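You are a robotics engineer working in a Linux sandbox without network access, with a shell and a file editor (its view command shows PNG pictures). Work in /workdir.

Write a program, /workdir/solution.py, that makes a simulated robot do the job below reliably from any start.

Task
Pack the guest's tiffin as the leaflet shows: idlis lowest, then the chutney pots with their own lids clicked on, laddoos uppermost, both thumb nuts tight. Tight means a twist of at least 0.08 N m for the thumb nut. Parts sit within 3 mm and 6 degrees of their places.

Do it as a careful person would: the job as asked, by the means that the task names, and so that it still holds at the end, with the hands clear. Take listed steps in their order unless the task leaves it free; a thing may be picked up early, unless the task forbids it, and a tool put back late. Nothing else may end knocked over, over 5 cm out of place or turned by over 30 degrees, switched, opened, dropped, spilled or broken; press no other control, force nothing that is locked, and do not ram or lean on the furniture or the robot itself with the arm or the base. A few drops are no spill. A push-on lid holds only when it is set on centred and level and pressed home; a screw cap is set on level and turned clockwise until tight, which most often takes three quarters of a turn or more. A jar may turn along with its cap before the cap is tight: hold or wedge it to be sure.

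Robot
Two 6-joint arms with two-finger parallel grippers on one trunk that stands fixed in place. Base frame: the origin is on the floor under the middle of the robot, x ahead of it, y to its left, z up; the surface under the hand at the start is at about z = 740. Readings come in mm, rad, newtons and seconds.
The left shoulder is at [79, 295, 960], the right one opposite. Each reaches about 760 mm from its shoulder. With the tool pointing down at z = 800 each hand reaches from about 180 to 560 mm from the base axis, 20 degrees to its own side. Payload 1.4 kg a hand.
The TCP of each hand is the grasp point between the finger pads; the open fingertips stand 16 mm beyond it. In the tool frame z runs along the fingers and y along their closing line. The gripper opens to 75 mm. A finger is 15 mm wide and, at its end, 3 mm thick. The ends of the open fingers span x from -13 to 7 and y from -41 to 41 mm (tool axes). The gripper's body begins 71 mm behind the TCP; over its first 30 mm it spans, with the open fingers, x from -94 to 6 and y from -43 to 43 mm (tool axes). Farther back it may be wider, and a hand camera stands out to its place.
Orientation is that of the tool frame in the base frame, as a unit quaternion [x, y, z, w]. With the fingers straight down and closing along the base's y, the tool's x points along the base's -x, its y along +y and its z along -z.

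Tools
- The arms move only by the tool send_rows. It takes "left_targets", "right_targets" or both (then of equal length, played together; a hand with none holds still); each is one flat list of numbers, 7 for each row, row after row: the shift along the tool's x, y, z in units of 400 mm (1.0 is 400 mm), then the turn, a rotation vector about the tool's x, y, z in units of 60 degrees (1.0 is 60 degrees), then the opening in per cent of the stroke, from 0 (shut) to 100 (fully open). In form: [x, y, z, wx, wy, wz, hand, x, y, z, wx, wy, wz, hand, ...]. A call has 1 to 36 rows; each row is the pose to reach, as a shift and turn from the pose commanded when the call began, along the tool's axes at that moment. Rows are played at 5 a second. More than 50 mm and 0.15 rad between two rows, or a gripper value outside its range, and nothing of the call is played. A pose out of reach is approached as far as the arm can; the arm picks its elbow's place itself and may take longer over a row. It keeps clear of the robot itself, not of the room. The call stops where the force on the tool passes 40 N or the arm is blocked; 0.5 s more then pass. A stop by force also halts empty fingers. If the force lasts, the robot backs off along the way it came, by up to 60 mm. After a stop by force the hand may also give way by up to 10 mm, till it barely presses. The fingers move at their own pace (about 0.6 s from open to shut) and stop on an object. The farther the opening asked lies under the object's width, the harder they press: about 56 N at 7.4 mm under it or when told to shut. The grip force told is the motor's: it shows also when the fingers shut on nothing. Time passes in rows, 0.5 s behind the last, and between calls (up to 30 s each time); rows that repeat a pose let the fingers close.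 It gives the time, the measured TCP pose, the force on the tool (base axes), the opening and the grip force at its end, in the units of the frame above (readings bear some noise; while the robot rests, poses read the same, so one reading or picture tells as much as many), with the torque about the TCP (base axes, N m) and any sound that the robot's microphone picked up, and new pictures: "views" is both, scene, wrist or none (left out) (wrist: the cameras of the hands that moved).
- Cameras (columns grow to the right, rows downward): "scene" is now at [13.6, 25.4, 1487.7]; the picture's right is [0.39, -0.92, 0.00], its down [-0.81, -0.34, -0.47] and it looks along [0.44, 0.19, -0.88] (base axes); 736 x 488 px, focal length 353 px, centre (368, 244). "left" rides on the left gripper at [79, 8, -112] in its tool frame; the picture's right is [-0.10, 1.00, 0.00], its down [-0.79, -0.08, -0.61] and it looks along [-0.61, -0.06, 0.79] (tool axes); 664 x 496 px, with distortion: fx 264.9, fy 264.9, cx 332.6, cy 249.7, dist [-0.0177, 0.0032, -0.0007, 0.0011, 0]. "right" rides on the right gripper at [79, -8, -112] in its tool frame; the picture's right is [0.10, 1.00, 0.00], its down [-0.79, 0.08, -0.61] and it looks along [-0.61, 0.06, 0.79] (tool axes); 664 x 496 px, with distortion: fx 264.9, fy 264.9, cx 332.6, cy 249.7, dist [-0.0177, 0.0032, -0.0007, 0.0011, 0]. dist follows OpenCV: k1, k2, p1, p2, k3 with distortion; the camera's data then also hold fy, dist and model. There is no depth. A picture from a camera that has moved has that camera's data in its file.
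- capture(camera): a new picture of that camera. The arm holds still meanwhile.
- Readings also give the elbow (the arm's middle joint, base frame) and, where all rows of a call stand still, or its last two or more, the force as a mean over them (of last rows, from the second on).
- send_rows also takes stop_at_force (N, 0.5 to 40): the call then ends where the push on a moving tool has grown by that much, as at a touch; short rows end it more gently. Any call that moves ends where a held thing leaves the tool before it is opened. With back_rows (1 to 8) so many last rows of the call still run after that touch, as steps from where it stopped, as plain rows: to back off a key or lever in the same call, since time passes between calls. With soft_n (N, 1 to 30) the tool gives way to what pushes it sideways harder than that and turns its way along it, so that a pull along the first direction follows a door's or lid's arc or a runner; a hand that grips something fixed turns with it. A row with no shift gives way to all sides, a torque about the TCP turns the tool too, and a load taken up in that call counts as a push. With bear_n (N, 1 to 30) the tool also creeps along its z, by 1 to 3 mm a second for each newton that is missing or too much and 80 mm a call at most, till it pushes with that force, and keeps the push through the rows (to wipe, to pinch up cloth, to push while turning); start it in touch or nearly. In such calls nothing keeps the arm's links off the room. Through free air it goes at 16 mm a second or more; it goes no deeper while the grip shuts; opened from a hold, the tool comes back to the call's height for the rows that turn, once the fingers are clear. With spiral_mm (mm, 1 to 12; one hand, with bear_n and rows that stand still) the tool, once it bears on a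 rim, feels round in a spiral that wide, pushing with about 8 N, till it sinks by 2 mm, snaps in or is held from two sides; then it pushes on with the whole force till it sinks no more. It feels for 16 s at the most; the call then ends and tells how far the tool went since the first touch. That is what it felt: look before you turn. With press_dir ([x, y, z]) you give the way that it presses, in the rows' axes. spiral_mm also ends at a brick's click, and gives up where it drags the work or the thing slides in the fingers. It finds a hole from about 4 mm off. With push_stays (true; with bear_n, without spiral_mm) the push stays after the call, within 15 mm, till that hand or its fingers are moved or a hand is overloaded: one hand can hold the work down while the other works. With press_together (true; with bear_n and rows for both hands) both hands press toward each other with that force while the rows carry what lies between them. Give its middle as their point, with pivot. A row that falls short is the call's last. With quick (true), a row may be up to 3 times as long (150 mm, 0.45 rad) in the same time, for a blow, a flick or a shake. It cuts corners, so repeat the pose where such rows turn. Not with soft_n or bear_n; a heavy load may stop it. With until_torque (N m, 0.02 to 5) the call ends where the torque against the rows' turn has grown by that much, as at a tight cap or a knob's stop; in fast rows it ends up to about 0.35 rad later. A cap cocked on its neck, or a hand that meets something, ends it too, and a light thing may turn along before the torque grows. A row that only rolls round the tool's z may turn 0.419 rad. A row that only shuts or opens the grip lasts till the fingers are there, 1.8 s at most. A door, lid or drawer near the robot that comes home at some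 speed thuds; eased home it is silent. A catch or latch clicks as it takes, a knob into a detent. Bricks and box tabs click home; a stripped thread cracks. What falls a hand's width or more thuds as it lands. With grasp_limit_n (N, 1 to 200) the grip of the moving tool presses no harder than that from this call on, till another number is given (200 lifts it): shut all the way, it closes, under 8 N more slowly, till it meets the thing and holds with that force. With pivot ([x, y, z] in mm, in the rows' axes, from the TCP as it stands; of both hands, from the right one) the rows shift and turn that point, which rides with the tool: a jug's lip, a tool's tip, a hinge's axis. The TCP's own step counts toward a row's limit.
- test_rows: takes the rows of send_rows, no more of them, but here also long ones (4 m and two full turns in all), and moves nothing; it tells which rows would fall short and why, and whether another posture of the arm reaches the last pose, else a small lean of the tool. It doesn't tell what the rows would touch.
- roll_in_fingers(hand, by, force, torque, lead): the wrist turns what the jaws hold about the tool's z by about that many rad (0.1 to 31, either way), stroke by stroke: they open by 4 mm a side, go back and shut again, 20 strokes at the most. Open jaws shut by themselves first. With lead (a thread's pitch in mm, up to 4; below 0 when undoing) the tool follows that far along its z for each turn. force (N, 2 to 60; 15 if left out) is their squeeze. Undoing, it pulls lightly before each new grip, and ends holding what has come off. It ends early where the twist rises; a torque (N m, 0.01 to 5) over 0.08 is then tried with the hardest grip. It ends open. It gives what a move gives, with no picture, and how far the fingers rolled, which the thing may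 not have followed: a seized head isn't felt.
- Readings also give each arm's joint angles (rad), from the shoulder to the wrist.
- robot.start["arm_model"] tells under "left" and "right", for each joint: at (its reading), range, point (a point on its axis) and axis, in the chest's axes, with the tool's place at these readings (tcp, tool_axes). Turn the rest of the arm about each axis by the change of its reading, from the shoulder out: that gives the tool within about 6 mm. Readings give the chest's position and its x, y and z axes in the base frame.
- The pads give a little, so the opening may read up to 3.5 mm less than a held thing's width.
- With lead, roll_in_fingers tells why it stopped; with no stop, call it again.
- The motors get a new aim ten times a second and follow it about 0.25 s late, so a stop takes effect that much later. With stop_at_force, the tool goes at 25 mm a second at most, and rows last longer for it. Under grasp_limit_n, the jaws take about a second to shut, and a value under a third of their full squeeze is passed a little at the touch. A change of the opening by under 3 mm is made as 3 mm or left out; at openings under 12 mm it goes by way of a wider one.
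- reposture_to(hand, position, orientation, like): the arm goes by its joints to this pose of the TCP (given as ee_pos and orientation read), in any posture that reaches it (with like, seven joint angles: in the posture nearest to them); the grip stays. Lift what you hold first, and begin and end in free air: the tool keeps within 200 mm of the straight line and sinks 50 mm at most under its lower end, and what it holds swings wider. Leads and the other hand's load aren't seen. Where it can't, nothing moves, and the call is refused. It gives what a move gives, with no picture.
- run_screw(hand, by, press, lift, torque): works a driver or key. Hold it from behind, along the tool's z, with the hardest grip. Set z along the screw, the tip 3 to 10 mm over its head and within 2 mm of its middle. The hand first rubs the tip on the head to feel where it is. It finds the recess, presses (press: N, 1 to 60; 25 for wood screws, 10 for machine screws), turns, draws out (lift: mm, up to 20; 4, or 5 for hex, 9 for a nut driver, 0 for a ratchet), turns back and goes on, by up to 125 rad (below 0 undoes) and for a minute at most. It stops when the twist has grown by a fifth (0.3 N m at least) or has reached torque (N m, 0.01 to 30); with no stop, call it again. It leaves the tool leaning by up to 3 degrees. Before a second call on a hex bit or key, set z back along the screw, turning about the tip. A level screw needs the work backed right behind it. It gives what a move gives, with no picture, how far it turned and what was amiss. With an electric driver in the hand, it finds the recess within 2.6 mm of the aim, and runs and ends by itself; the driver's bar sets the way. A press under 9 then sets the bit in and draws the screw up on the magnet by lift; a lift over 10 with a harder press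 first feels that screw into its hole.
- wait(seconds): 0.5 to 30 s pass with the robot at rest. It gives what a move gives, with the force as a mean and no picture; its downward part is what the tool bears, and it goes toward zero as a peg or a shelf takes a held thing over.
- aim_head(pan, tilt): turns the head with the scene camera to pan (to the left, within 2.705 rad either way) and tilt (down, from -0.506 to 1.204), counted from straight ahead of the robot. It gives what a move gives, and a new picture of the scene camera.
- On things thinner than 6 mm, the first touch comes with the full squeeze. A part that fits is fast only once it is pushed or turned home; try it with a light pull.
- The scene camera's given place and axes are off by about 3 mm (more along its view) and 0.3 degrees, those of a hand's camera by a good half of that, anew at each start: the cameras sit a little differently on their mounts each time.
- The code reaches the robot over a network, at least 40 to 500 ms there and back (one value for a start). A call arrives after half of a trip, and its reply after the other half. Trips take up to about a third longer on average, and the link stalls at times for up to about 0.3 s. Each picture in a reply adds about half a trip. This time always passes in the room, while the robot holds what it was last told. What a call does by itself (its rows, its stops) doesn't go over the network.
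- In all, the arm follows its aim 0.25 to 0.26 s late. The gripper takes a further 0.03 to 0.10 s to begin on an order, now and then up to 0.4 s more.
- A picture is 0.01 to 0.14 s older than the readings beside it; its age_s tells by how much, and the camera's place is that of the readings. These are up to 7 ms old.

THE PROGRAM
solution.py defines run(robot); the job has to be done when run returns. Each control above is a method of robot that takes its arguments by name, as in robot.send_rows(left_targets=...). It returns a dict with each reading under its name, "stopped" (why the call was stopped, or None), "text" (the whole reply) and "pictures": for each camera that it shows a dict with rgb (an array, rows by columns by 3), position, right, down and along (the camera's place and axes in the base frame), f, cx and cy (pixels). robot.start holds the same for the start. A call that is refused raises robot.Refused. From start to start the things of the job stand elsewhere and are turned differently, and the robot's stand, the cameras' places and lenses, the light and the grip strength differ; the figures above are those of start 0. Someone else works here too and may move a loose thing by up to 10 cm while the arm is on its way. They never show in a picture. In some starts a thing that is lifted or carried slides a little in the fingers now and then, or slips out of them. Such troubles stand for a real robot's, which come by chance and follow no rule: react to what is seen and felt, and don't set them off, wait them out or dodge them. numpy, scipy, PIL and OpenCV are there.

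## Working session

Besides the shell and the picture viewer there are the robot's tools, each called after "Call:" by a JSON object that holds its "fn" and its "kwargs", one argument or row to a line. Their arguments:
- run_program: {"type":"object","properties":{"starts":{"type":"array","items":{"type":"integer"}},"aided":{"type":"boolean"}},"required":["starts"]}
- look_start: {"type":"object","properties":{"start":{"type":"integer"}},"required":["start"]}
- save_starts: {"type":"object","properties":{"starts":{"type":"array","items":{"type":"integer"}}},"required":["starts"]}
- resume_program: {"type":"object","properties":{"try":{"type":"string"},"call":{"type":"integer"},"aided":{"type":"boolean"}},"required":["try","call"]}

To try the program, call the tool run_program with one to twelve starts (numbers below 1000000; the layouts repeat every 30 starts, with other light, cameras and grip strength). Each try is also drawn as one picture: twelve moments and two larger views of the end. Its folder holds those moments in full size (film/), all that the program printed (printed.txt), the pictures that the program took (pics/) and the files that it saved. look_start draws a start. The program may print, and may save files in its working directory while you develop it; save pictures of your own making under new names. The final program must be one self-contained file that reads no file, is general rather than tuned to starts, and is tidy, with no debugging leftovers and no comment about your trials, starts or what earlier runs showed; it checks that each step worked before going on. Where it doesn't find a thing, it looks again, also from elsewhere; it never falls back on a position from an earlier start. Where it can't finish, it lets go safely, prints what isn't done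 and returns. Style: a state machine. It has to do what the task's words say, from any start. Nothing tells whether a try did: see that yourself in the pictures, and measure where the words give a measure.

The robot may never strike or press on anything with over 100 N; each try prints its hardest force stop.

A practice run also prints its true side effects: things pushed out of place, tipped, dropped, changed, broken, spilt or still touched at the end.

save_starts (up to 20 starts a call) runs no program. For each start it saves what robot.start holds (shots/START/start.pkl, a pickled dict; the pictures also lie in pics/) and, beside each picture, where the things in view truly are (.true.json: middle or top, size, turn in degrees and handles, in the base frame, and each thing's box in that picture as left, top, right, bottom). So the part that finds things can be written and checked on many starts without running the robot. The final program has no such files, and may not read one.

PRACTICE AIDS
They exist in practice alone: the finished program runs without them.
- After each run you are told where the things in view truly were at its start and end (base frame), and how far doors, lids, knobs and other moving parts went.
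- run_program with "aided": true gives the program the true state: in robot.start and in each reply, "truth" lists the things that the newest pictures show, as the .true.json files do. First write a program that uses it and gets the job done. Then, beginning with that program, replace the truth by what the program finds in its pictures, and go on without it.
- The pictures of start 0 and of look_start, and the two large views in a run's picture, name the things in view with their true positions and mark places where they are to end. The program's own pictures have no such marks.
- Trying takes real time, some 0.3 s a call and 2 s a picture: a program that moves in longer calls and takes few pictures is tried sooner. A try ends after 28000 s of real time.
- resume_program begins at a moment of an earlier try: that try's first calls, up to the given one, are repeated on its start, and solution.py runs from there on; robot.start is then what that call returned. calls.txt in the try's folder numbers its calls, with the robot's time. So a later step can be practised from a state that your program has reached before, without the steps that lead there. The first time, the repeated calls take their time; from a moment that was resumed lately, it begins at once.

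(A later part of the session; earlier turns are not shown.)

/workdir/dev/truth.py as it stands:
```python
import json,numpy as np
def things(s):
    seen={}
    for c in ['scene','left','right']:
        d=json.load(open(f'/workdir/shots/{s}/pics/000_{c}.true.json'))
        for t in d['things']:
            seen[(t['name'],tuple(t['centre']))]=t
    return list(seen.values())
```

View /workdir/runs/003_start9/pics/000_scene.png

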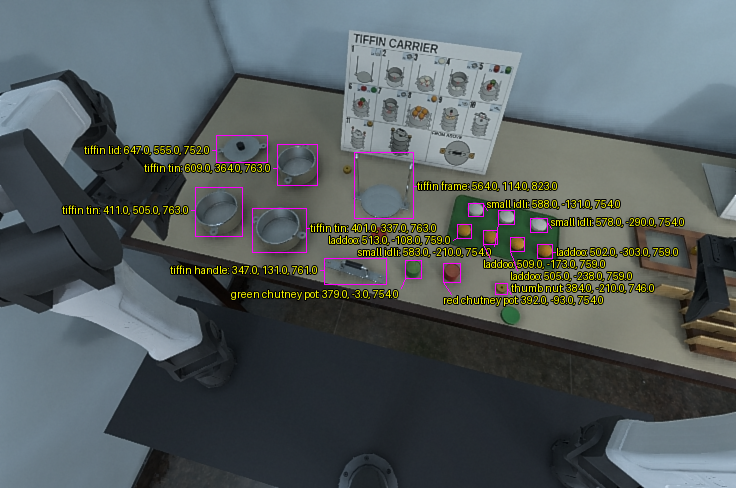

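```bash
cd /workdir; cat > dev/kin.py <<'E'
import time
import numpy as np
import cv2
from scipy.spatial.transform import Rotation

def rot(v):
    return Rotation.from_rotvec(np.asarray(v, float)).as_matrix()

def rotvec(R):
    return Rotation.from_matrix(R).as_rotvec()

def pose(R, p):
    T = np.eye(4); T[:3, :3] = R; T[:3, 3] = p
    return T

def inv(T):
    return pose(T[:3, :3].T, -T[:3, :3].T @ T[:3, 3])

def rz(a):
    c, s = np.cos(a), np.sin(a)
    return np.array([[c, -s, 0], [s, c, 0], [0, 0, 1.]])

DOWN = np.diag([-1., 1., -1.])
ACTIVE = [0, 1, 3, 4, 5, 6]

def axis_rot(a, t):
    K = np.array([[0, -a[2], a[1]], [a[2], 0, -a[0]], [-a[1], a[0], 0]])
    return np.eye(3) + np.sin(t) * K + (1 - np.cos(t)) * K @ K

class Chain:
    def __init__(self, start, side):
        m = start['arm_model'][side]
        C = np.array(start['chest axes'], float).T
        c = np.array(start['chest position'], float)
        self.q0 = np.array(m['at'])[ACTIVE]
        self.lim = np.array(m['range'])[ACTIVE]
        self.pts = np.array(m['point'])[ACTIVE] @ C.T + c
        ax = np.array(m['axis'])[ACTIVE] @ C.T
        self.axes = ax / np.linalg.norm(ax, axis=1)[:, None]
        R = Rotation.from_matrix(C @ np.array(m['tool_axes']).T).as_matrix()
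        self.T0 = pose(R, C @ np.array(m['tcp']) + c)

    def fk(self, q, full=False):
        R, p = np.eye(3), np.zeros(3)
        pts, axes = [], []
        for a, o, d in zip(self.axes, self.pts, np.asarray(q) - self.q0):
            pts.append(R @ o + p); axes.append(R @ a)
            Rj = axis_rot(a, d)
            p = p + R @ (o - Rj @ o)
            R = R @ Rj
        T = pose(R, p) @ self.T0
        return (T, np.array(pts), np.array(axes)) if full else T

    def jac(self, q):
        T, pts, axes = self.fk(q, True)
        return T, np.vstack([np.cross(axes, T[:3, 3] - pts).T, axes.T])

    def ik(self, T, q, margin=0.0, iters=40):
        q = np.array(q, float)
        W = np.array([1, 1, 1, 200, 200, 200.])
        for _ in range(iters):
            F, J = self.jac(q)
            e = np.r_[T[:3, 3] - F[:3, 3], rotvec(T[:3, :3] @ F[:3, :3].T)] * W
            if np.abs(e).max() < 0.05:
                return q, True
            J = J * W[:, None]
            d = np.linalg.solve(J.T @ J + 25 * np.eye(6), J.T @ e)
            q = np.clip(q + d * min(1, 0.5 / np.abs(d).max()), self.lim[:, 0] + margin, self.lim[:, 1] - margin)
        return q, False
E
cat > /tmp/t.py <<'E'
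import sys,pickle; sys.path.insert(0,'/workdir/dev')
from kin import *
np.set_printoptions(precision=3,suppress=True,linewidth=150)
for s in [0,9]:
  st=pickle.load(open(f'/workdir/shots/{s}/start.pkl','rb'))
  for side in ['left','right']:
    c=Chain(st,side)
    T,p,a=c.fk([0,0,np.pi/2,np.pi/2,np.pi/2,0],True); print(T);print(np.c_[p,a])
c=Chain(st,'left')
for z in [745,770,800,850,900,930,960,1000,1040]:
  out=[]
  for tilt in [0,10,20,30,45,60]:
    ok=[]
    for r in range(100,820,10):
        T=pose(rot([0,-np.radians(tilt),0])@DOWN,[60+r,300,z])
        q,o=c.ik(T,[0,0.5,1.3,1.0,1.57,0],iters=60)
        if o: ok.append(r)
    out.append((min(ok),max(ok)) if ok else None)
  print(z,out)
E
python3 /tmp/t.py
```

```text
[[  -1.       0.       0.     281.168]
 [   0.       1.      -0.     299.986]
 [  -0.      -0.      -1.    1043.847]
 [   0.       0.       0.       1.   ]]
[[  60.12   300.076  919.2      0.       0.      -1.   ]
 [  80.081  299.999  960.1      0.       1.       0.   ]
 [  80.108  300.007 1224.063    0.       1.      -0.   ]
 [ 325.163  299.941 1284.12     0.       1.      -0.   ]
 [ 364.657  299.907 1210.15     1.      -0.      -0.   ]
 [ 325.17   300.002 1174.818   -0.       0.       1.   ]]
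[[  -1.       0.       0.     280.9  ]
 [   0.       1.      -0.    -300.049]
 [  -0.      -0.      -1.    1043.84 ]
 [   0.       0.       0.       1.   ]]
[[  59.88  -299.924  919.2      0.       0.       1.   ]
 [  79.892 -299.916  960.1      0.       1.       0.   ]
 [  79.807 -299.884 1224.129    0.       1.      -0.   ]
 [ 324.836 -300.037 1284.118    0.       1.      -0.   ]
 [ 364.362 -300.041 1210.139   -1.       0.      -0.   ]
 [ 324.863 -300.06  1174.811    0.      -0.      -1.   ]]
[[  -1.       0.      -0.     281.284]
 [   0.       1.      -0.     299.948]
 [   0.      -0.      -1.    1043.83 ]
 [   0.       0.       0.       1.   ]]
[[  60.22   299.976  919.3      0.       0.      -1.   ]
 [  80.181  299.951  960.2      0.       1.       0.   ]
 [  80.259  299.953 1224.19     0.       1.       0.   ]
 [ 325.214  299.858 1284.19     0.       1.      -0.   ]
 [ 364.673  299.858 1210.159    1.      -0.      -0.   ]
 [ 325.207  299.918 1174.882    0.       0.       1.   ]]
[[  -1.       0.       0.     280.952]
 [   0.       1.       0.    -300.162]
 [  -0.       0.      -1.    1043.922]
 [   0.       0.       0.       1.   ]]
[[  59.98  -300.024  919.3      0.       0.       1.   ]
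 [  79.971 -299.982  960.2      0.       1.       0.   ]
 [  79.978 -299.961 1224.225    0.       1.       0.   ]
 [ 324.974 -300.1   1284.234    0.       1.      -0.   ]
 [ 364.46  -300.192 1210.195   -1.       0.       0.   ]
 [ 324.943 -300.145 1174.921    0.       0.      -1.   ]]
745 [(100, 490), (100, 530), (150, 570), (190, 610), (250, 670), (340, 710)]
770 [(100, 490), (100, 530), (130, 570), (180, 610), (250, 670), (310, 720)]
800 [(100, 480), (100, 520), (100, 570), (160, 610), (240, 670), (300, 720)]
850 [(100, 470), (100, 510), (100, 560), (100, 600), (140, 660), (280, 720)]
900 [(100, 450), (100, 500), (100, 540), (100, 580), (120, 650), (180, 710)]
930 [(100, 430), (100, 480), (100, 530), (100, 570), (100, 640), (170, 700)]
960 [(100, 400), (100, 460), (100, 510), (100, 560), (100, 630), (150, 690)]
1000 [(100, 350), (100, 430), (100, 490), (100, 540), (100, 610), (110, 680)]
1040 [None, (130, 380), (100, 460), (100, 510), (100, 590), (100, 660)]
```

```bash
cd /workdir; cat > /tmp/t.py <<'E'
import sys,pickle; sys.path.insert(0,'/workdir/dev')
from kin import *
from truth import *
np.set_printoptions(precision=1,suppress=True,linewidth=150)
st=pickle.load(open(f'/workdir/shots/9/start.pkl','rb'))
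c=st['pictures']['scene']
def ray(u,v): return c['along']+c['right']*(u-c['cx'])/c['f']+c['down']*(v-c['cy'])/c['f']
def hit(u,v,z=740):
    r=ray(u,v); return c['position']+r*(z-c['position'][2])/r[2]
BR=hit(490,175);BL=hit(341,153); print(BL,BR)
e=(BR-BL)/np.linalg.norm(BR-BL)
for B,(u,v) in [(BL,(350,30)),(BR,(521,54))]:
    r=ray(u,v); t=((B-c['position'])@e)/(r@e); print(c['position']+r*t)
print('table',hit(237,75),hit(122,243),hit(736,385),hit(736,145))
print('nut',hit(347,168,746),'lid',hit(510,315,745))
for t in things(9): print(t['name'],t['centre'],t['yaw'])
E
python3 /tmp/t.py
```

```text
[711.9 269.8 740. ] [ 732.2 -163.3  740. ]
[886.1 278.  997.9]
[ 922.7 -154.3  977.1]
table [978.4 723.6 740. ] [285.2 719.  740. ] [ 290.7 -688.   740. ] [1027.9 -871.6  740. ]
nut [654.9 235.2 746. ] lid [ 327.6 -233.7  745. ]
tiffin frame [564.0, 114.0, 823.0] 89.0
tiffin tin [401.0, 337.0, 763.0] -97.0
tiffin tin [411.0, 505.0, 763.0] -162.0
tiffin tin [609.0, 364.0, 763.0] 178.0
tiffin lid [647.0, 555.0, 752.0] -68.0
tiffin handle [347.0, 131.0, 761.0] -94.0
small idli [588.0, -131.0, 754.0] -93.0
small idli [583.0, -210.0, 754.0] -93.0
small idli [578.0, -290.0, 754.0] -93.0
laddoo [513.0, -108.0, 759.0] -93.0
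laddoo [509.0, -173.0, 759.0] -93.0
laddoo [505.0, -238.0, 759.0] -93.0
laddoo [502.0, -303.0, 759.0] -93.0
green chutney pot [379.0, -3.0, 754.0] -36.0
red chutney pot [392.0, -93.0, 754.0] 88.0
thumb nut [384.0, -210.0, 746.0] 176.0
```

```bash
cd /workdir; cat > dev/explib.py <<'E'
import pickle
LOG = []
class Bot:
    def __init__(self, robot):
        self.r = robot
        self.last = robot.start
        self.chain = {s: Chain(robot.start, s) for s in ('left', 'right')}
        self.cmd = {s: self.read(s) for s in ('left', 'right')}
        self.open = {'left': 100., 'right': 100.}
        LOG.append(('start', {}, robot.start))
    def call(self, name, **kw):
        res = getattr(self.r, name)(**kw)
        LOG.append((name, kw, res))
        if 'left_ee_pos' in res: self.last = res
        return res
    def read(self, s):
        return pose(Rotation.from_quat(self.last[s + '_orientation']).as_matrix(), self.last[s + '_ee_pos'])
    def q(self, s):
        return np.array(self.last[s + '_joint angles'])[ACTIVE]
    def err(self, s, T):
        M = self.read(s)
        return np.round(M[:3, 3] - T[:3, 3], 1), np.round(np.degrees(rotvec(M[:3, :3] @ T[:3, :3].T)), 2)
    def go(self, s, T, opening=None, step=35., turn=0.12, hold=0, **kw):
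        A = self.cmd[s]
        if opening is not None: self.open[s] = opening
        d = inv(A) @ T
        w = rotvec(d[:3, :3])
        n = int(max(1, np.ceil(np.linalg.norm(d[:3, 3]) / step), np.ceil(np.linalg.norm(w) / turn)))
        rows = []
        for i in list(range(1, n + 1)) + [n] * hold:
            rows += list(d[:3, 3] * i / n / 400) + list(w * i / n / np.radians(60)) + [self.open[s]]
        res = self.call('send_rows', **{s + '_targets': [float(x) for x in rows]}, **kw)
        self.cmd[s] = T
        return res
    def repo(self, s, T):
        res = self.call('reposture_to', hand=s, position=[float(x) for x in T[:3, 3]], orientation=[float(x) for x in Rotation.from_matrix(T[:3, :3]).as_quat()])
        self.cmd[s] = T
        return res
def save():
    pickle.dump(LOG, open('log.pkl', 'wb'))
def tool(p, yaw=0., tilt=0., az=0.):
    a = np.radians(az)
    return pose(rot(np.radians(tilt) * np.array([np.sin(a), -np.cos(a), 0])) @ rz(np.radians(yaw)) @ DOWN, p)
def campose(R, c, side):
    return pose(R, np.array(c) - R @ np.array([79, 8 if side == 'left' else -8, -112.]))
E
cat > dev/e1.py <<'E'
def run(robot):
    b = Bot(robot)
    try:
        c = robot.start['pictures']['scene']
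        def ray(u,v): return c['along']+c['right']*(u-c['cx'])/c['f']+c['down']*(v-c['cy'])/c['f']
        def hit(u,v,z=740):
            r=ray(u,v); return c['position']+r*(z-c['position'][2])/r[2]
        BR = hit(527,193)
        print(BR)
        res = b.go('left', tool([330,230,1000],0,20), views='wrist')
        print(res['text']); print(res.keys()); print(b.err('left', b.cmd['left']))
        n = np.array([-0.8,0,0.6]); up = np.array([0.6,0,0.8])
        for dy, du in [(350,220),(220,220),(90,220),(90,130),(220,130),(350,130),(220,70)]:
            P = BR + np.array([0,dy,0]) + up*du
            R = tool([0,0,0],0,42)[:3,:3]
            T = campose(R, P + n*(185 if du>100 else 215)+up*10, 'left')
            q, ok = b.chain['left'].ik(T, b.q('left'))
            print(T[:3,3], ok)
            res = b.go('left', T, views='wrist')
            print(res['stopped'], b.err('left', T), res['clock'], res['left_ft_force'])
        res = b.go('left', tool([330,230,1000],0,20), views='both')
        print(res['text'])
        res = b.repo('left', tool([300,400,960],0,0))
        print(res['text']); print(b.err('left', b.cmd['left']))
        res = b.call('capture', camera='left')
        print(res['text'])
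        for p, yaw in [([320,358,860],0),([320,358,830],60),([330,153,850],0),([310,153,820],80),([290,20,830],0),([290,20,800],0)]:
            T = tool(p, yaw)
            res = b.go('left', T, views='wrist')
            print(res['stopped'], b.err('left', T), res['clock'], res['left_ft_force'])
        b.go('left', tool([280,200,960]))
        for p, yaw in [([300,-180,900],0),([300,-180,810],0),([356,-89,790],0),([450,-100,830],0)]:
            T = tool(p, yaw)
            res = b.go('right', T, views='wrist')
            print(res['stopped'], b.err('right', T), res['clock'], res['right_ft_force'])
    finally:
        save()
E
cat dev/kin.py dev/explib.py dev/e1.py > solution.py
```

```text
(no output)
```

Call:
{"fn": "run_program", "kwargs": {
  "starts": [0],
  "aided": true
}}

```text
start 0: the program ran to its end; ended at 41 s after 22 calls; force stops 0; side effects: none; picture: runs/004_start0/film.png
truly, at the start (base frame, mm): tiffin frame middle [457.0, 213.0, 823.0], turned -178.0 degrees; tiffin tin middle [296.0, 358.0, 763.0], turned -86.0 degrees; tiffin tin middle [390.0, 548.0, 763.0], turned 75.0 degrees; tiffin tin middle [445.0, 365.0, 763.0], turned -90.0 degrees; tiffin lid middle [611.0, 510.0, 752.0], turned 160.0 degrees; tiffin handle middle [317.0, 153.0, 761.0], turned -98.0 degrees; small idli middle [516.0, -49.0, 754.0], turned -89.0 degrees; small idli middle [518.0, -129.0, 754.0], turned -89.0 degrees; small idli middle [520.0, -209.0, 754.0], turned -89.0 degrees; laddoo middle [440.0, -33.0, 759.0], turned -89.0 degrees; laddoo middle [441.0, -98.0, 759.0], turned -89.0 degrees; laddoo middle [443.0, -163.0, 759.0], turned -89.0 degrees; laddoo middle [445.0, -228.0, 759.0], turned -89.0 degrees; green chutney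 pot middle [292.0, -209.0, 754.0], turned 111.0 degrees; red chutney pot middle [284.0, -137.0, 754.0], turned -10.0 degrees; thumb nut middle [356.0, -89.0, 746.0], turned 149.0 degrees
truly, at the end (base frame, mm): tiffin frame middle [385.0, 32.0, 823.0], turned -98.0 degrees; tiffin tin middle [296.0, 358.0, 763.0], turned -86.0 degrees; tiffin tin middle [390.0, 548.0, 763.0], turned 75.0 degrees; tiffin tin middle [445.0, 365.0, 763.0], turned -90.0 degrees; tiffin lid middle [611.0, 510.0, 752.0], turned 160.0 degrees; tiffin handle middle [317.0, 153.0, 761.0], turned -98.0 degrees; small idli middle [506.0, -82.0, 754.0], turned -81.0 degrees; small idli middle [519.0, -161.0, 754.0], turned -81.0 degrees; small idli middle [532.0, -240.0, 754.0], turned -81.0 degrees; laddoo middle [428.0, -76.0, 759.0], turned -81.0 degrees; laddoo middle [439.0, -140.0, 759.0], turned -81.0 degrees; laddoo middle [449.0, -204.0, 759.0], turned -81.0 degrees; laddoo middle [459.0, -268.0, 759.0], turned -81.0 degrees; green chutney pot middle [292.0, -209.0, 754.0], turned 111.0 degrees; red chutney pot middle [284.0, -137.0, 754.0], turned -10.0 degrees; thumb nut middle [356.0, -89.0, 746.0], turned 149.0 degrees
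115]
left_ft_force: [-0.8, -1.2, -1.7]
left_ft_torque: [0.02, -0.06, -0.01]
left_width: 75.0
left_grip_force: 0.0
left_joint angles: [-0.963, -0.274, 0.0, 1.752, 1.524, 1.386, -0.949]
left_elbow: [30.9, 258.0, 1213.9]
left hand out of reach, approached as far as the arm can: row 11 (row 11: joint 4 at its end (1 is at the shoulder); short by 12.0 mm and 0.017 rad)
right_ee_pos: [286.8, -423.5, 1006.0]
right_orientation: [0.0, 1.0, -0.009, -0.004]
right_ft_force: [-0.2, 0.3, 1.0]
right_ft_torque: [0.0, 0.01, -0.02]
right_width: 75.0
right_grip_force: 0.0
right_joint angles: [-0.417, 0.101, 0.0, 1.618, 1.422, 1.59, -0.419]
right_elbow: [103.1, -318.9, 1223.1]
left joints allow a turn about the tool's z of: [0.349, -2.094]
chest position: [0.0, 0.1, 960.1]
chest axes: [[1.0, 0.0, 0.0], [0.0, 1.0, 0.0], [0.0, 0.0, 1.0]]
head pan, tilt: [0.403, 1.077]
clock: 17.3
left_ee_pos: [301.5, 399.6, 961.5]
left_orientation: [0.003, 1.0, -0.002, 0.008]
left_ft_force: [-3.2, -1.4, 0.3]
left_ft_torque: [-0.06, 0.06, -0.06]
left_width: 75.0
left_grip_force: 0.1
left_joint angles: [-0.339, 0.105, 0.0, 1.787, 1.237, 1.564, -0.344]
left_elbow: [105.1, 316.0, 1222.9]
right_ee_pos: [286.6, -423.8, 1006.0]
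right_orientation: [0.0, 1.0, -0.009, -0.004]
right_ft_force: [-0.6, 0.4, -0.5]
right_ft_torque: [0.03, 0.01, 0.02]
right_width: 75.0
right_grip_force: 0.1
right_joint angles: [-0.419, 0.101, 0.0, 1.618, 1.422, 1.59, -0.419]
right_elbow: [103.1, -318.9, 1223.1]
chest position: [0.0, 0.1, 960.1]
chest axes: [[1.0, -0.0001, 0.0], [0.0001, 1.0, 0.0], [0.0, 0.0, 1.0]]
head pan, tilt: [0.403, 1.077]
(array([ 1.5, -0.4,  1.5]), array([-0.23, -0.92, -0.34]))
taken
None (array([ 1.8, -1.7,  0.9]), array([-0.46, -0.57, -0.23])) 19.1 [-2.3, 0.5, 1.6]
None (array([ 0.9, -1.2,  0.5]), array([-0.06,  0.1 , -0.51])) 21.8 [7.4, 2.7, -0.5]
None (array([-1.3,  3.2, -0.6]), array([ 0.46, -0.11,  0.8 ])) 24.5 [-4.5, 4.0, 0.4]
None (array([-0.6,  0.4, -0.4]), array([0.26, 0.22, 0.02])) 27.7 [6.9, -1.1, -2.3]
None (array([0.4, 5.4, 0.1]), array([0.92, 0.11, 0.92])) 30.9 [-2.8, 4.7, -0.3]
None (array([0.7, 3.2, 5.3]), array([ 0.57, -0.23,  1.03])) 31.9 [1.7, 0.6, 2.5]
None (array([-4.4, -0.3,  0.5]), array([ 0.  ,  0.11, -0.11])) 36.4 [-5.3, -3.8, -0.4]
None (array([2.5, 2.7, 2.6]), array([ 0.23, -0.34, -0.11])) 37.9 [-0.3, 0.2, 1.6]
None (array([ 0.4, -0.5,  2.5]), array([0.11, 0.  , 0.  ])) 39.5 [-8.4, -6.8, 2.5]
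None (array([0.4, 1. , 1.3]), array([ 0.23, -0.46, -0.11])) 40.9 [-11.8, -4.3, -0.9]
```

```bash
cd /workdir/runs/004_start0; ls . pics; head -c 2500 printed.txt; cat calls.txt | cut -c1-150 | head -30
```

```text
.:
calls.txt
film
film.png
log.pkl
pics
printed.txt
solution.py

pics:
000_left.json
000_left.png
000_right.json
000_right.png
000_scene.json
000_scene.png
001_left.json
001_left.png
002_left.json
002_left.png
003_left.json
003_left.png
005_left.json
005_left.png
006_left.json
006_left.png
007_left.json
007_left.png
008_left.json
008_left.png
010_left.json
010_left.png
011_left.json
011_left.png
011_scene.json
011_scene.png
013_left.json
013_left.png
014_left.json
014_left.png
015_left.json
015_left.png
017_left.json
017_left.png
018_left.json
018_left.png
020_left.json
020_left.png
021_left.json
021_left.png
024_right.json
024_right.png
025_right.json
025_right.png
026_right.json
026_right.png
028_right.json
028_right.png
[ 685.94250953 -139.72850788  740.        ]
clock: 1.3
left_ee_pos: [328.7, 230.5, 999.6]
left_orientation: [0.001, 0.985, -0.002, 0.172]
left_ft_force: [4.6, -0.8, 3.5]
left_ft_torque: [-0.04, 0.1, -0.01]
left_width: 75.0
left_grip_force: 0.1
left_joint angles: [0.265, -0.124, 0.0, 1.861, 1.07, 1.655, 0.248]
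left_elbow: [48.1, 303.1, 1222.0]
right_ee_pos: [286.8, -423.6, 1006.0]
right_orientation: [0.0, 1.0, -0.009, -0.004]
right_ft_force: [0.3, 0.5, 0.3]
right_ft_torque: [-0.02, 0.0, 0.01]
right_width: 75.0
right_grip_force: 0.1
right_joint angles: [-0.417, 0.101, 0.0, 1.618, 1.422, 1.59, -0.419]
right_elbow: [103.1, -318.9, 1223.1]
left joints allow a turn about the tool's z of: [2.443, -1.92]
chest position: [0.0, 0.1, 960.1]
chest axes: [[1.0, 0.0, 0.0], [0.0, 1.0, 0.0], [0.0, 0.0, 1.0]]
head pan, tilt: [0.403, 1.077]
dict_keys(['stopped', 'text', 'clock', 'left_ee_pos', 'left_orientation', 'left_ft_force', 'left_ft_torque', 'left_width', 'left_grip_force', 'left_joint angles', 'left_elbow', 'right_ee_pos', 'right_orientation', 'right_ft_force', 'right_ft_torque', 'right_width', 'right_grip_force', 'right_joint angles', 'right_elbow', "left joints allow a turn about the tool's z of", 'chest position', 'chest axes', 'head pan, tilt', 'truth', 'pictures'])
(array([-1.3,  0.5, -0.4]), array([-0.21,  0.19, -0.15]))
[ 809.59357865  202.27149212 1004.62909745] False
None (array([-205.9,   11.1,  -10.9]), array([ 0.19, 10.68, -0.17])) 4.1 [-5.0, 1.7, -0.4]
[ 809.59357865   72.27149212 1004.62909745] False
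None (array([-206.9,  134.2,  -17.8]), array([ 0.44, 11.51, -0.2 ])) 5.1 [0.4, 0.5, -3.4]
[ 809.59357865  -57.72850788 1004.62909745] False
None (array([-205.5,  250.9,   -1.7]), array([-0.2 ,  8.76, -0.44])) 6.2 [-0.7, 1.3, -1.0]
[755.59357865 -57.72850788 932.62909745] False
None (array([-214.4,  249.3,    8.3]), array([-0.09,  8.76, -0.4 ])) 7.7 [10.3, -2.5, 2.6]
[755.59357865  72.27149212 932.62909745] False
None (array([-218.3,  249. ,    1.2]), array([0.02, 9.59, 0.26])) 9.3 [-2.5, -1.1, -0.6]
[755.59357865 202.27149212 932.62909745] False
None (array([-217.1,  249.1,    6.3]), array([0.24, 8.76, 0.34])) 10.9 [-8.9, -4.3, -2.9]
[695.59357865  72.27149212 902.62909745] False
None (array([-220.7,  249.1,   11.6]), array([-0.24,  9.48, -0.34])) 12.7 [10.7, 1.6, 1.1]
clock: 15.8
left_ee_pos: [167.8, 463.2, 1051.3]
left_orientation: [0.0, 0.993, 0.004, 0.115]
left_ft_force: [-0.8, -1.2, -1.7]
left_ft_torque: [0.02, -0.06, -0.01]
left_width: 75.0
left_grip_1 1.3 s send_rows
2 4.1 s send_rows
3 5.1 s send_rows
4 6.2 s send_rows
5 7.7 s send_rows
6 9.3 s send_rows
7 10.9 s send_rows
8 12.7 s send_rows
9 15.8 s send_rows
10 17.3 s reposture_to
11 17.5 s capture
12 19.1 s send_rows
13 21.8 s send_rows
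14 24.5 s send_rows
15 27.7 s send_rows
16 30.9 s send_rows
17 31.9 s send_rows
18 34.1 s send_rows
19 36.4 s send_rows
20 37.9 s send_rows
21 39.5 s send_rows
22 40.9 s send_rows
```

```bash
cd /workdir; cat > dev/mont.py <<'E'
import sys
from PIL import Image
def mont(files,cols=2,scale=1.0,crop=None,rot=False,out='/tmp/m.png',gain=1.0):
    ims=[Image.open(f).convert('RGB') if isinstance(f,str) else Image.fromarray(f) for f in files]
    if crop: ims=[im.crop(crop) for im in ims]
    if rot: ims=[im.rotate(180) for im in ims]
    if gain!=1: ims=[im.point(lambda v:min(255,int(v*gain))) for im in ims]
    ims=[im.resize((int(im.width*scale),int(im.height*scale)),Image.LANCZOS) for im in ims]
    w=max(i.width for i in ims);h=max(i.height for i in ims)
    W=Image.new('RGB',(w*cols,h*((len(ims)+cols-1)//cols)))
    for i,im in enumerate(ims): W.paste(im,((i%cols)*w,(i//cols)*h))
    W.save(out)
E
python3 -c "
import sys; sys.path.insert(0,'dev')
from mont import *
d='runs/004_start0/pics/'
mont([d+x+'.png' for x in ['003_left','008_left','014_left','015_left','017_left','018_left']],crop=(0,0,664,330),gain=1.5)
"
```

```text
(no output)
```

View /tmp/m.png

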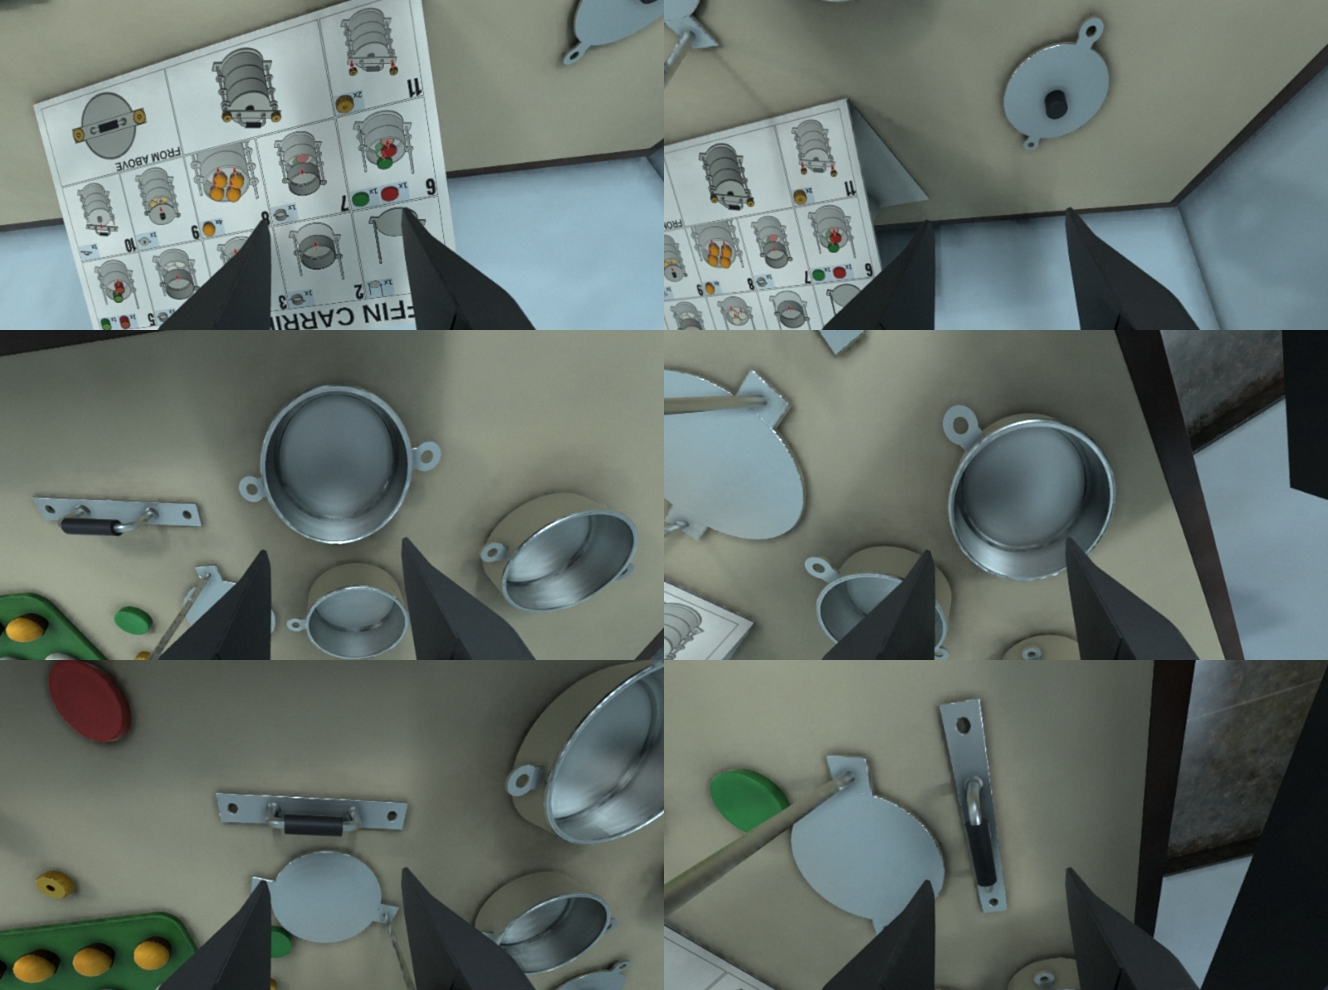

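```bash
cd /workdir; cat > dev/e2.py <<'E'
def run(robot):
    b = Bot(robot)
    try:
        c = robot.start['pictures']['scene']
        def ray(u,v): return c['along']+c['right']*(u-c['cx'])/c['f']+c['down']*(v-c['cy'])/c['f']
        def hit(u,v,z=740):
            r=ray(u,v); return c['position']+r*(z-c['position'][2])/r[2]
        BR = hit(469,212)
        print(BR)
        res = b.go('left', tool([330,230,1020],0,25))
        n = np.array([-0.6,0,0.8]); up = np.array([0.6,0,0.8]); n = np.array([-0.8,0,0.6])
        for side, dy, du in [('left',300,215),('left',210,215),('left',210,140),('left',340,140),('right',60,215),('right',130,215),('right',130,140),('right',80,70)]:
            if side == 'right' and dy == 60:
                b.go('left', tool([330,330,1020],0,25))
                b.go('right', tool([330,-230,1020],0,25))
            P = BR + np.array([0,dy,0]) + up*du
            for dist in range(165,300,10):
                R = tool([0,0,0],0,50)[:3,:3]
                T = campose(R, P + n*dist+up*10, side)
                q, ok = b.chain[side].ik(T, b.q(side), margin=0.05)
                if ok: break
            print(T[:3,3], ok, dist)
            if not ok: continue
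            res = b.go(side, T, views='wrist')
            print(res['stopped'], b.err(side, T), res['clock'], res['left_ft_force'])
        b.go('right', tool([330,-230,1020],0,25))
        for p, yaw in [([230,-180,830],0),([230,-190,790],0),([220,23,800],0),([300,-20,810],0),([400,-100,830],0)]:
            T = tool(p, yaw)
            b.go('right', tool([p[0],p[1],900], yaw))
            res = b.go('right', T, views='wrist')
            print(res['stopped'], b.err('right', T), res['clock'], res['right_ft_force'])
    finally:
        save()
E
cat dev/kin.py dev/explib.py dev/e2.py > solution.py
```

```text
(no output)
```

Call:
{"fn": "run_program", "kwargs": {
  "starts": [2],
  "aided": true
}}

```text
start 2: the program ran to its end; ended at 28 s after 16 calls; force stops 0; side effects: none; picture: runs/005_start2/film.png
truly, at the start (base frame, mm): tiffin frame middle [467.0, 232.0, 823.0], turned 118.0 degrees; tiffin tin middle [248.0, 378.0, 763.0], turned 107.0 degrees; tiffin tin middle [271.0, 571.0, 763.0], turned 0.0 degrees; tiffin tin middle [395.0, 415.0, 763.0], turned -90.0 degrees; tiffin lid middle [543.0, 606.0, 752.0], turned -101.0 degrees; tiffin handle middle [254.0, 119.0, 761.0], turned 1.0 degrees; small idli middle [462.0, 25.0, 754.0], turned -90.0 degrees; small idli middle [462.0, -55.0, 754.0], turned -90.0 degrees; small idli middle [462.0, -135.0, 754.0], turned -90.0 degrees; laddoo middle [386.0, 43.0, 759.0], turned -90.0 degrees; laddoo middle [386.0, -22.0, 759.0], turned -90.0 degrees; laddoo middle [386.0, -87.0, 759.0], turned -90.0 degrees; laddoo middle [386.0, -152.0, 759.0], turned -90.0 degrees; green chutney pot middle [243.0, 181.0, 754.0], turned -143.0 degrees; red chutney pot middle [214.0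, -203.0, 754.0], turned 78.0 degrees; thumb nut middle [212.0, 23.0, 746.0], turned -98.0 degrees
truly, at the end (base frame, mm): tiffin frame middle [467.0, 232.0, 823.0], turned 118.0 degrees; tiffin tin middle [248.0, 378.0, 763.0], turned 107.0 degrees; tiffin tin middle [271.0, 571.0, 763.0], turned 0.0 degrees; tiffin tin middle [395.0, 415.0, 763.0], turned -90.0 degrees; tiffin handle middle [254.0, 119.0, 761.0], turned 1.0 degrees; small idli middle [462.0, 25.0, 754.0], turned -90.0 degrees; small idli middle [462.0, -55.0, 754.0], turned -90.0 degrees; small idli middle [462.0, -135.0, 754.0], turned -90.0 degrees; laddoo middle [386.0, 43.0, 759.0], turned -90.0 degrees; laddoo middle [386.0, -22.0, 759.0], turned -90.0 degrees; laddoo middle [386.0, -87.0, 759.0], turned -90.0 degrees; laddoo middle [386.0, -152.0, 759.0], turned -90.0 degrees; green chutney pot middle [243.0, 181.0, 754.0], turned -143.0 degrees; red chutney pot middle [214.0, -203.0, 754.0], turned 78.0 degrees; thumb nut middle [212.0, 23.0, 746.0], turned -98.0 degrees; thumb nut middle [571.0, -52.0, 746.0], turned 172.0 degrees
[613.84056117 -19.8150574  740.        ]
[ 649.41775997  272.1849426  1085.52529872] False 295
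[ 649.41775997  182.1849426  1085.52529872] False 295
[700.41775997 182.1849426  953.52529872] True 175
None (array([-1.5, -3.4, -2.6]), array([ 0.05,  0.71, -0.1 ])) 4.8 [-12.6, 3.4, -1.9]
[708.41775997 312.1849426  947.52529872] True 165
None (array([-0.6,  0. ,  1.3]), array([-0.05, -0.31,  0.1 ])) 6.3 [-17.0, -0.2, -3.6]
[ 649.41775997   48.1849426  1085.52529872] False 295
[ 649.41775997  118.1849426  1085.52529872] False 295
[ 604.41775997  118.1849426  1025.52529872] False 295
[562.41775997  68.1849426  969.52529872] False 295
None (array([1.2, 0.8, 2.1]), array([-0.11, -0.23,  0.  ])) 15.6 [0.2, -1.0, 2.4]
None (array([-0.1,  1.1,  2.3]), array([-0.23, -0.23,  0.  ])) 18.5 [0.7, -1.0, 3.2]
None (array([ 0.6, -0.8,  4.6]), array([0.34, 0.  , 0.  ])) 21.9 [-0.5, 0.8, 3.9]
None (array([0.8, 2.6, 2.1]), array([ 0.11, -0.11,  0.  ])) 24.7 [0.5, 1.3, 1.5]
None (array([-0.6, -0.5,  2.1]), array([-0.11, -0.34, -0.11])) 27.5 [3.1, 1.3, 1.2]
```

```bash
cd /workdir; ls runs/005_start2/pics/*.png; python3 -c "
import sys,glob; sys.path.insert(0,'dev')
from mont import *
d=sorted(glob.glob('runs/005_start2/pics/*left.png'))[1:]
mont(d,cols=1,crop=(0,0,664,330),gain=1.3,rot=True,scale=2)
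"
```

```text
runs/005_start2/pics/000_left.png
runs/005_start2/pics/000_right.png
runs/005_start2/pics/000_scene.png
runs/005_start2/pics/002_left.png
runs/005_start2/pics/003_left.png
runs/005_start2/pics/010_right.png
runs/005_start2/pics/013_right.png
runs/005_start2/pics/015_right.png
runs/005_start2/pics/018_right.png
runs/005_start2/pics/020_right.png
```

View /tmp/m.png

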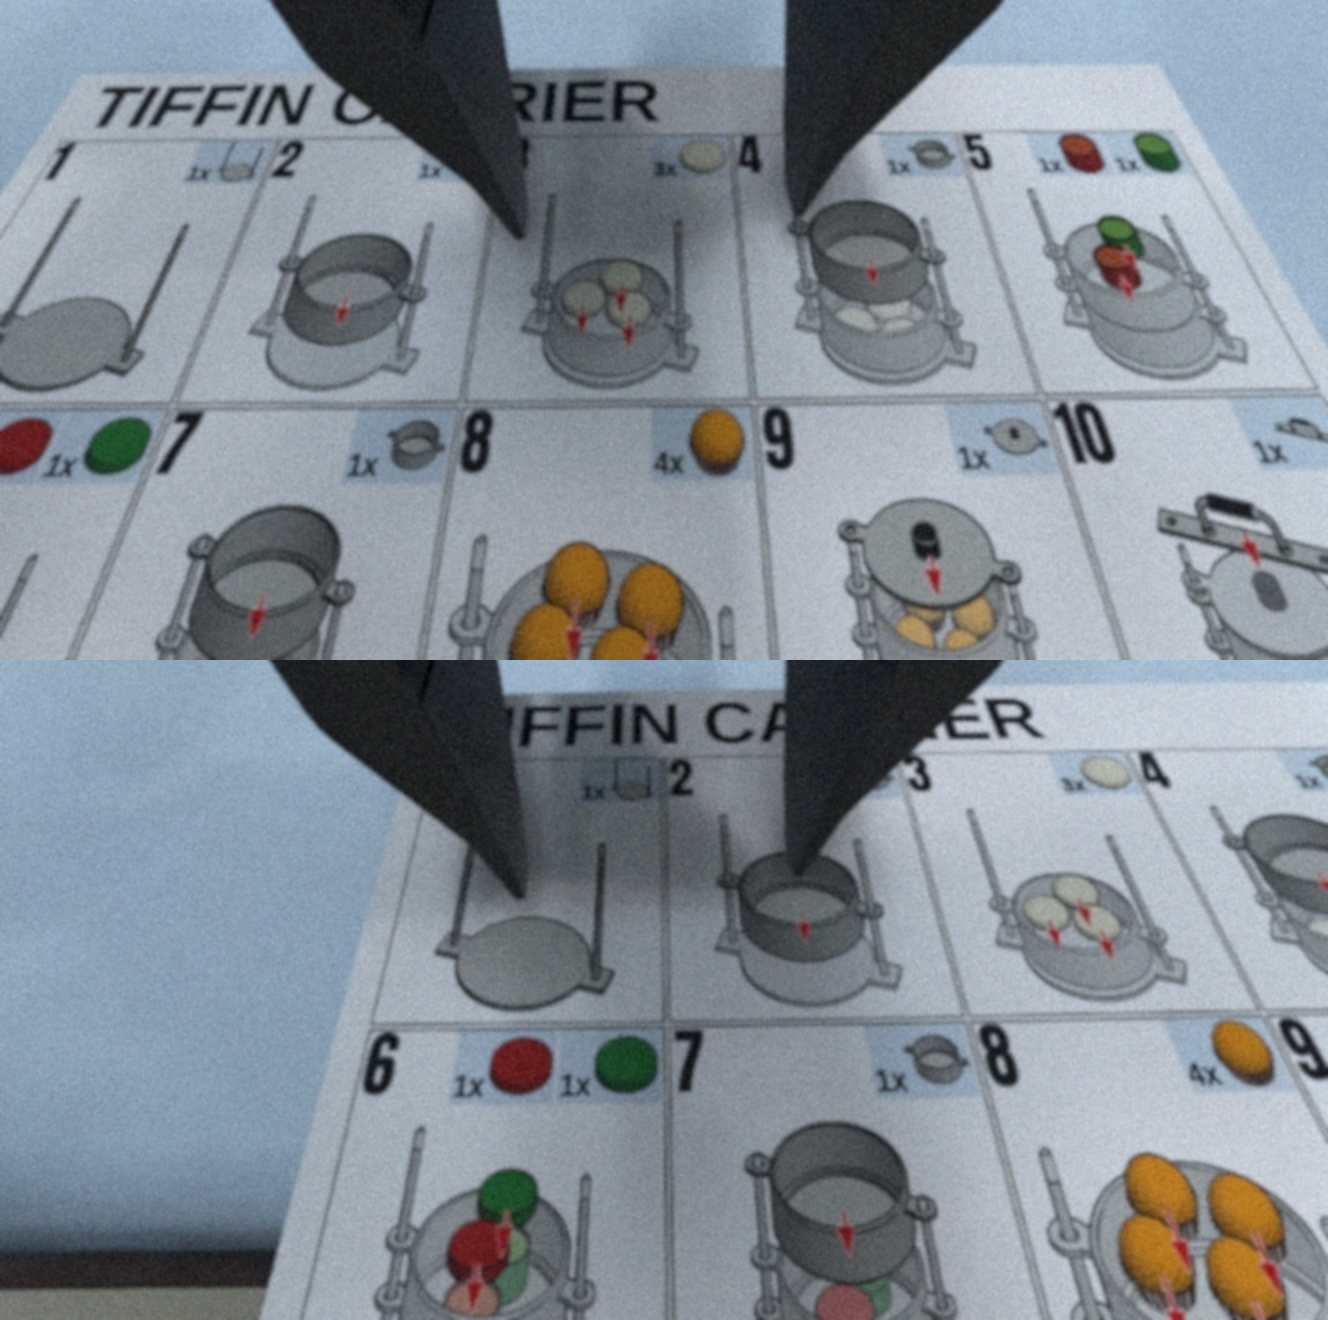

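```bash
cd /workdir; python3 -c "
import sys,glob; sys.path.insert(0,'dev')
from mont import *
d=sorted(glob.glob('runs/004_start0/pics/*right.png'))[1:]+sorted(glob.glob('runs/005_start2/pics/*right.png'))[3:5]
mont(d,cols=2,crop=(0,0,664,330),gain=1.5)
"
```

```text
(no output)
```

View /tmp/m.png

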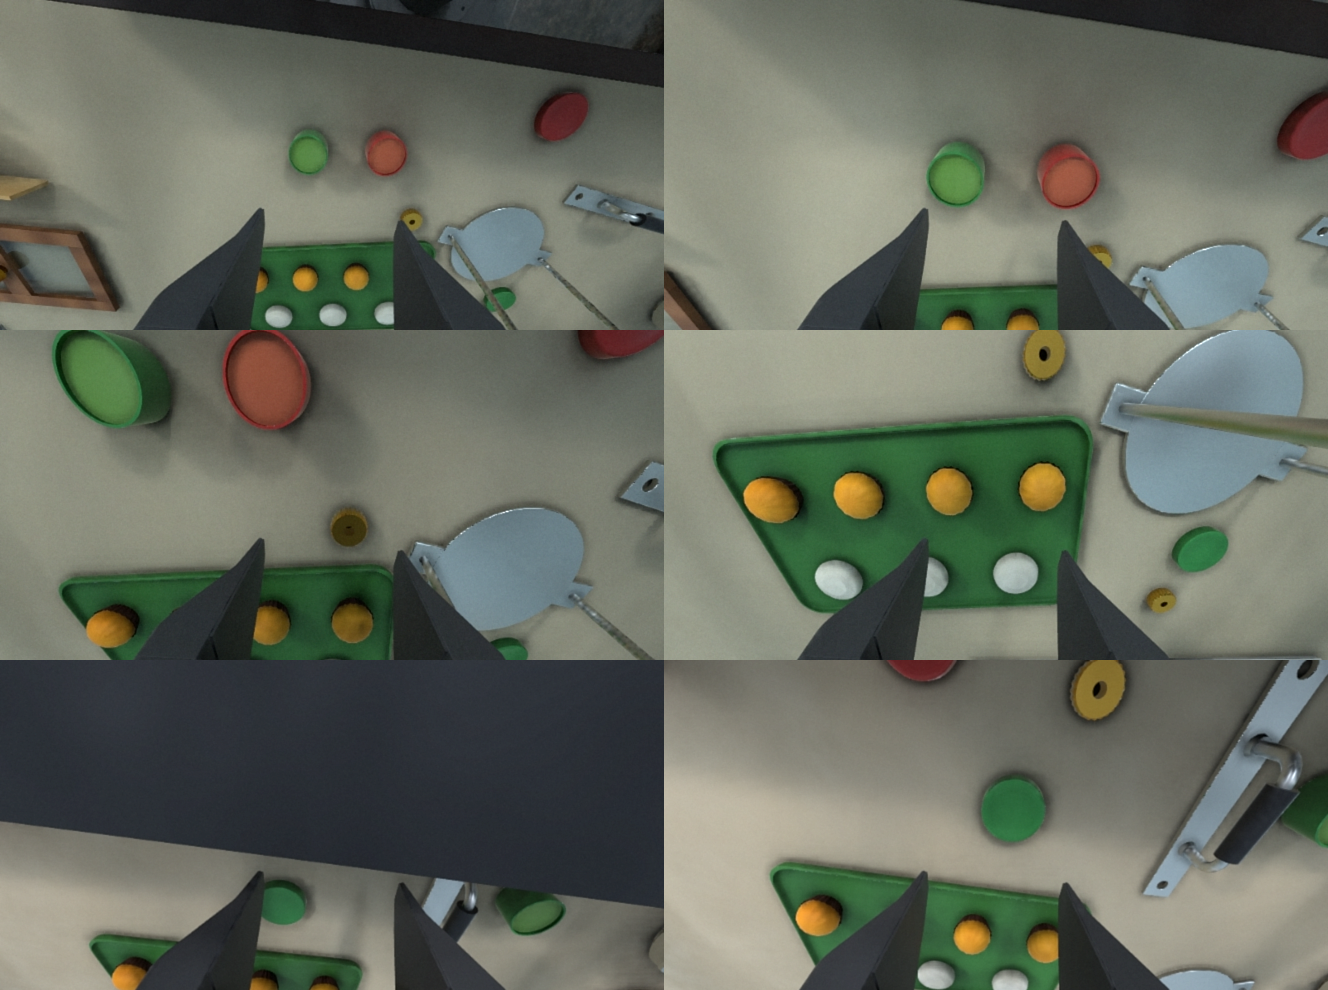

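```bash
cd /workdir; cat > dev/e3.py <<'E'
def run(robot):
    b = Bot(robot)
    rng = np.random.default_rng(1)
    def mv(side, T, views='wrist', **kw):
        q, ok = b.chain[side].ik(T, b.q(side), margin=0.05)
        if not ok:
            print('no ik', T[:3,3]); return None
        res = b.go(side, T, views=views, **kw)
        print(side, res['stopped'], b.err(side, T), res['clock'], 'out of reach' in res['text'])
        return res
    try:
        tr = robot.start['truth']
        if isinstance(tr, dict): tr = tr['things']
        c = np.mean([t['centre'] for t in tr if t['name'] in ('laddoo','small idli')], axis=0)
        print(c)
        for side in ('right', 'left'):
            sg = 1 if side == 'left' else -1
            mv(side, tool([330, sg*250, 1000], 0, 20), views='none')
            n = 0
            for k in range(400):
                yaw = rng.uniform(-120,120); tilt = rng.uniform(0,35) * (rng.random() < 0.7)
                az = np.degrees(np.arctan2(c[1]-sg*300, c[0]-60))
                R = tool([0,0,0], yaw+az, tilt, az)[:3,:3]
                view = R @ np.array([-0.25,0,0.97])
                d = rng.uniform(220,360) if side == 'right' else rng.uniform(330,420)
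                T = campose(R, c + np.r_[rng.uniform(-60,20),rng.uniform(-30,30)+(60 if side=='left' else 0),0] - view*d, side)
                if T[2,3] < (830 if side == 'right' else 945) or T[0,3] > 560: continue
                if side == 'right' and T[1,3] > 0: continue
                q0 = b.q(side); good = True
                A = b.cmd[side]; D = inv(A) @ T
                if np.linalg.norm(rotvec(D[:3,:3])) > 2.2: continue
                for f in np.linspace(0,1,10)[1:]:
                    q0, ok = b.chain[side].ik(A @ pose(rot(rotvec(D[:3,:3])*f), D[:3,3]*f), q0, margin=0.08)
                    good &= ok
                    if not ok: break
                if not good: continue
                b.go(side, T, hold=2, views='wrist'); n += 1
                if n >= (22 if side == 'right' else 12): break
            b.repo(side, tool([330, sg*300, 1000], 0, 20))
    finally:
        save()
E
cat dev/kin.py dev/explib.py dev/e3.py > solution.py
```

```text
(no output)
```

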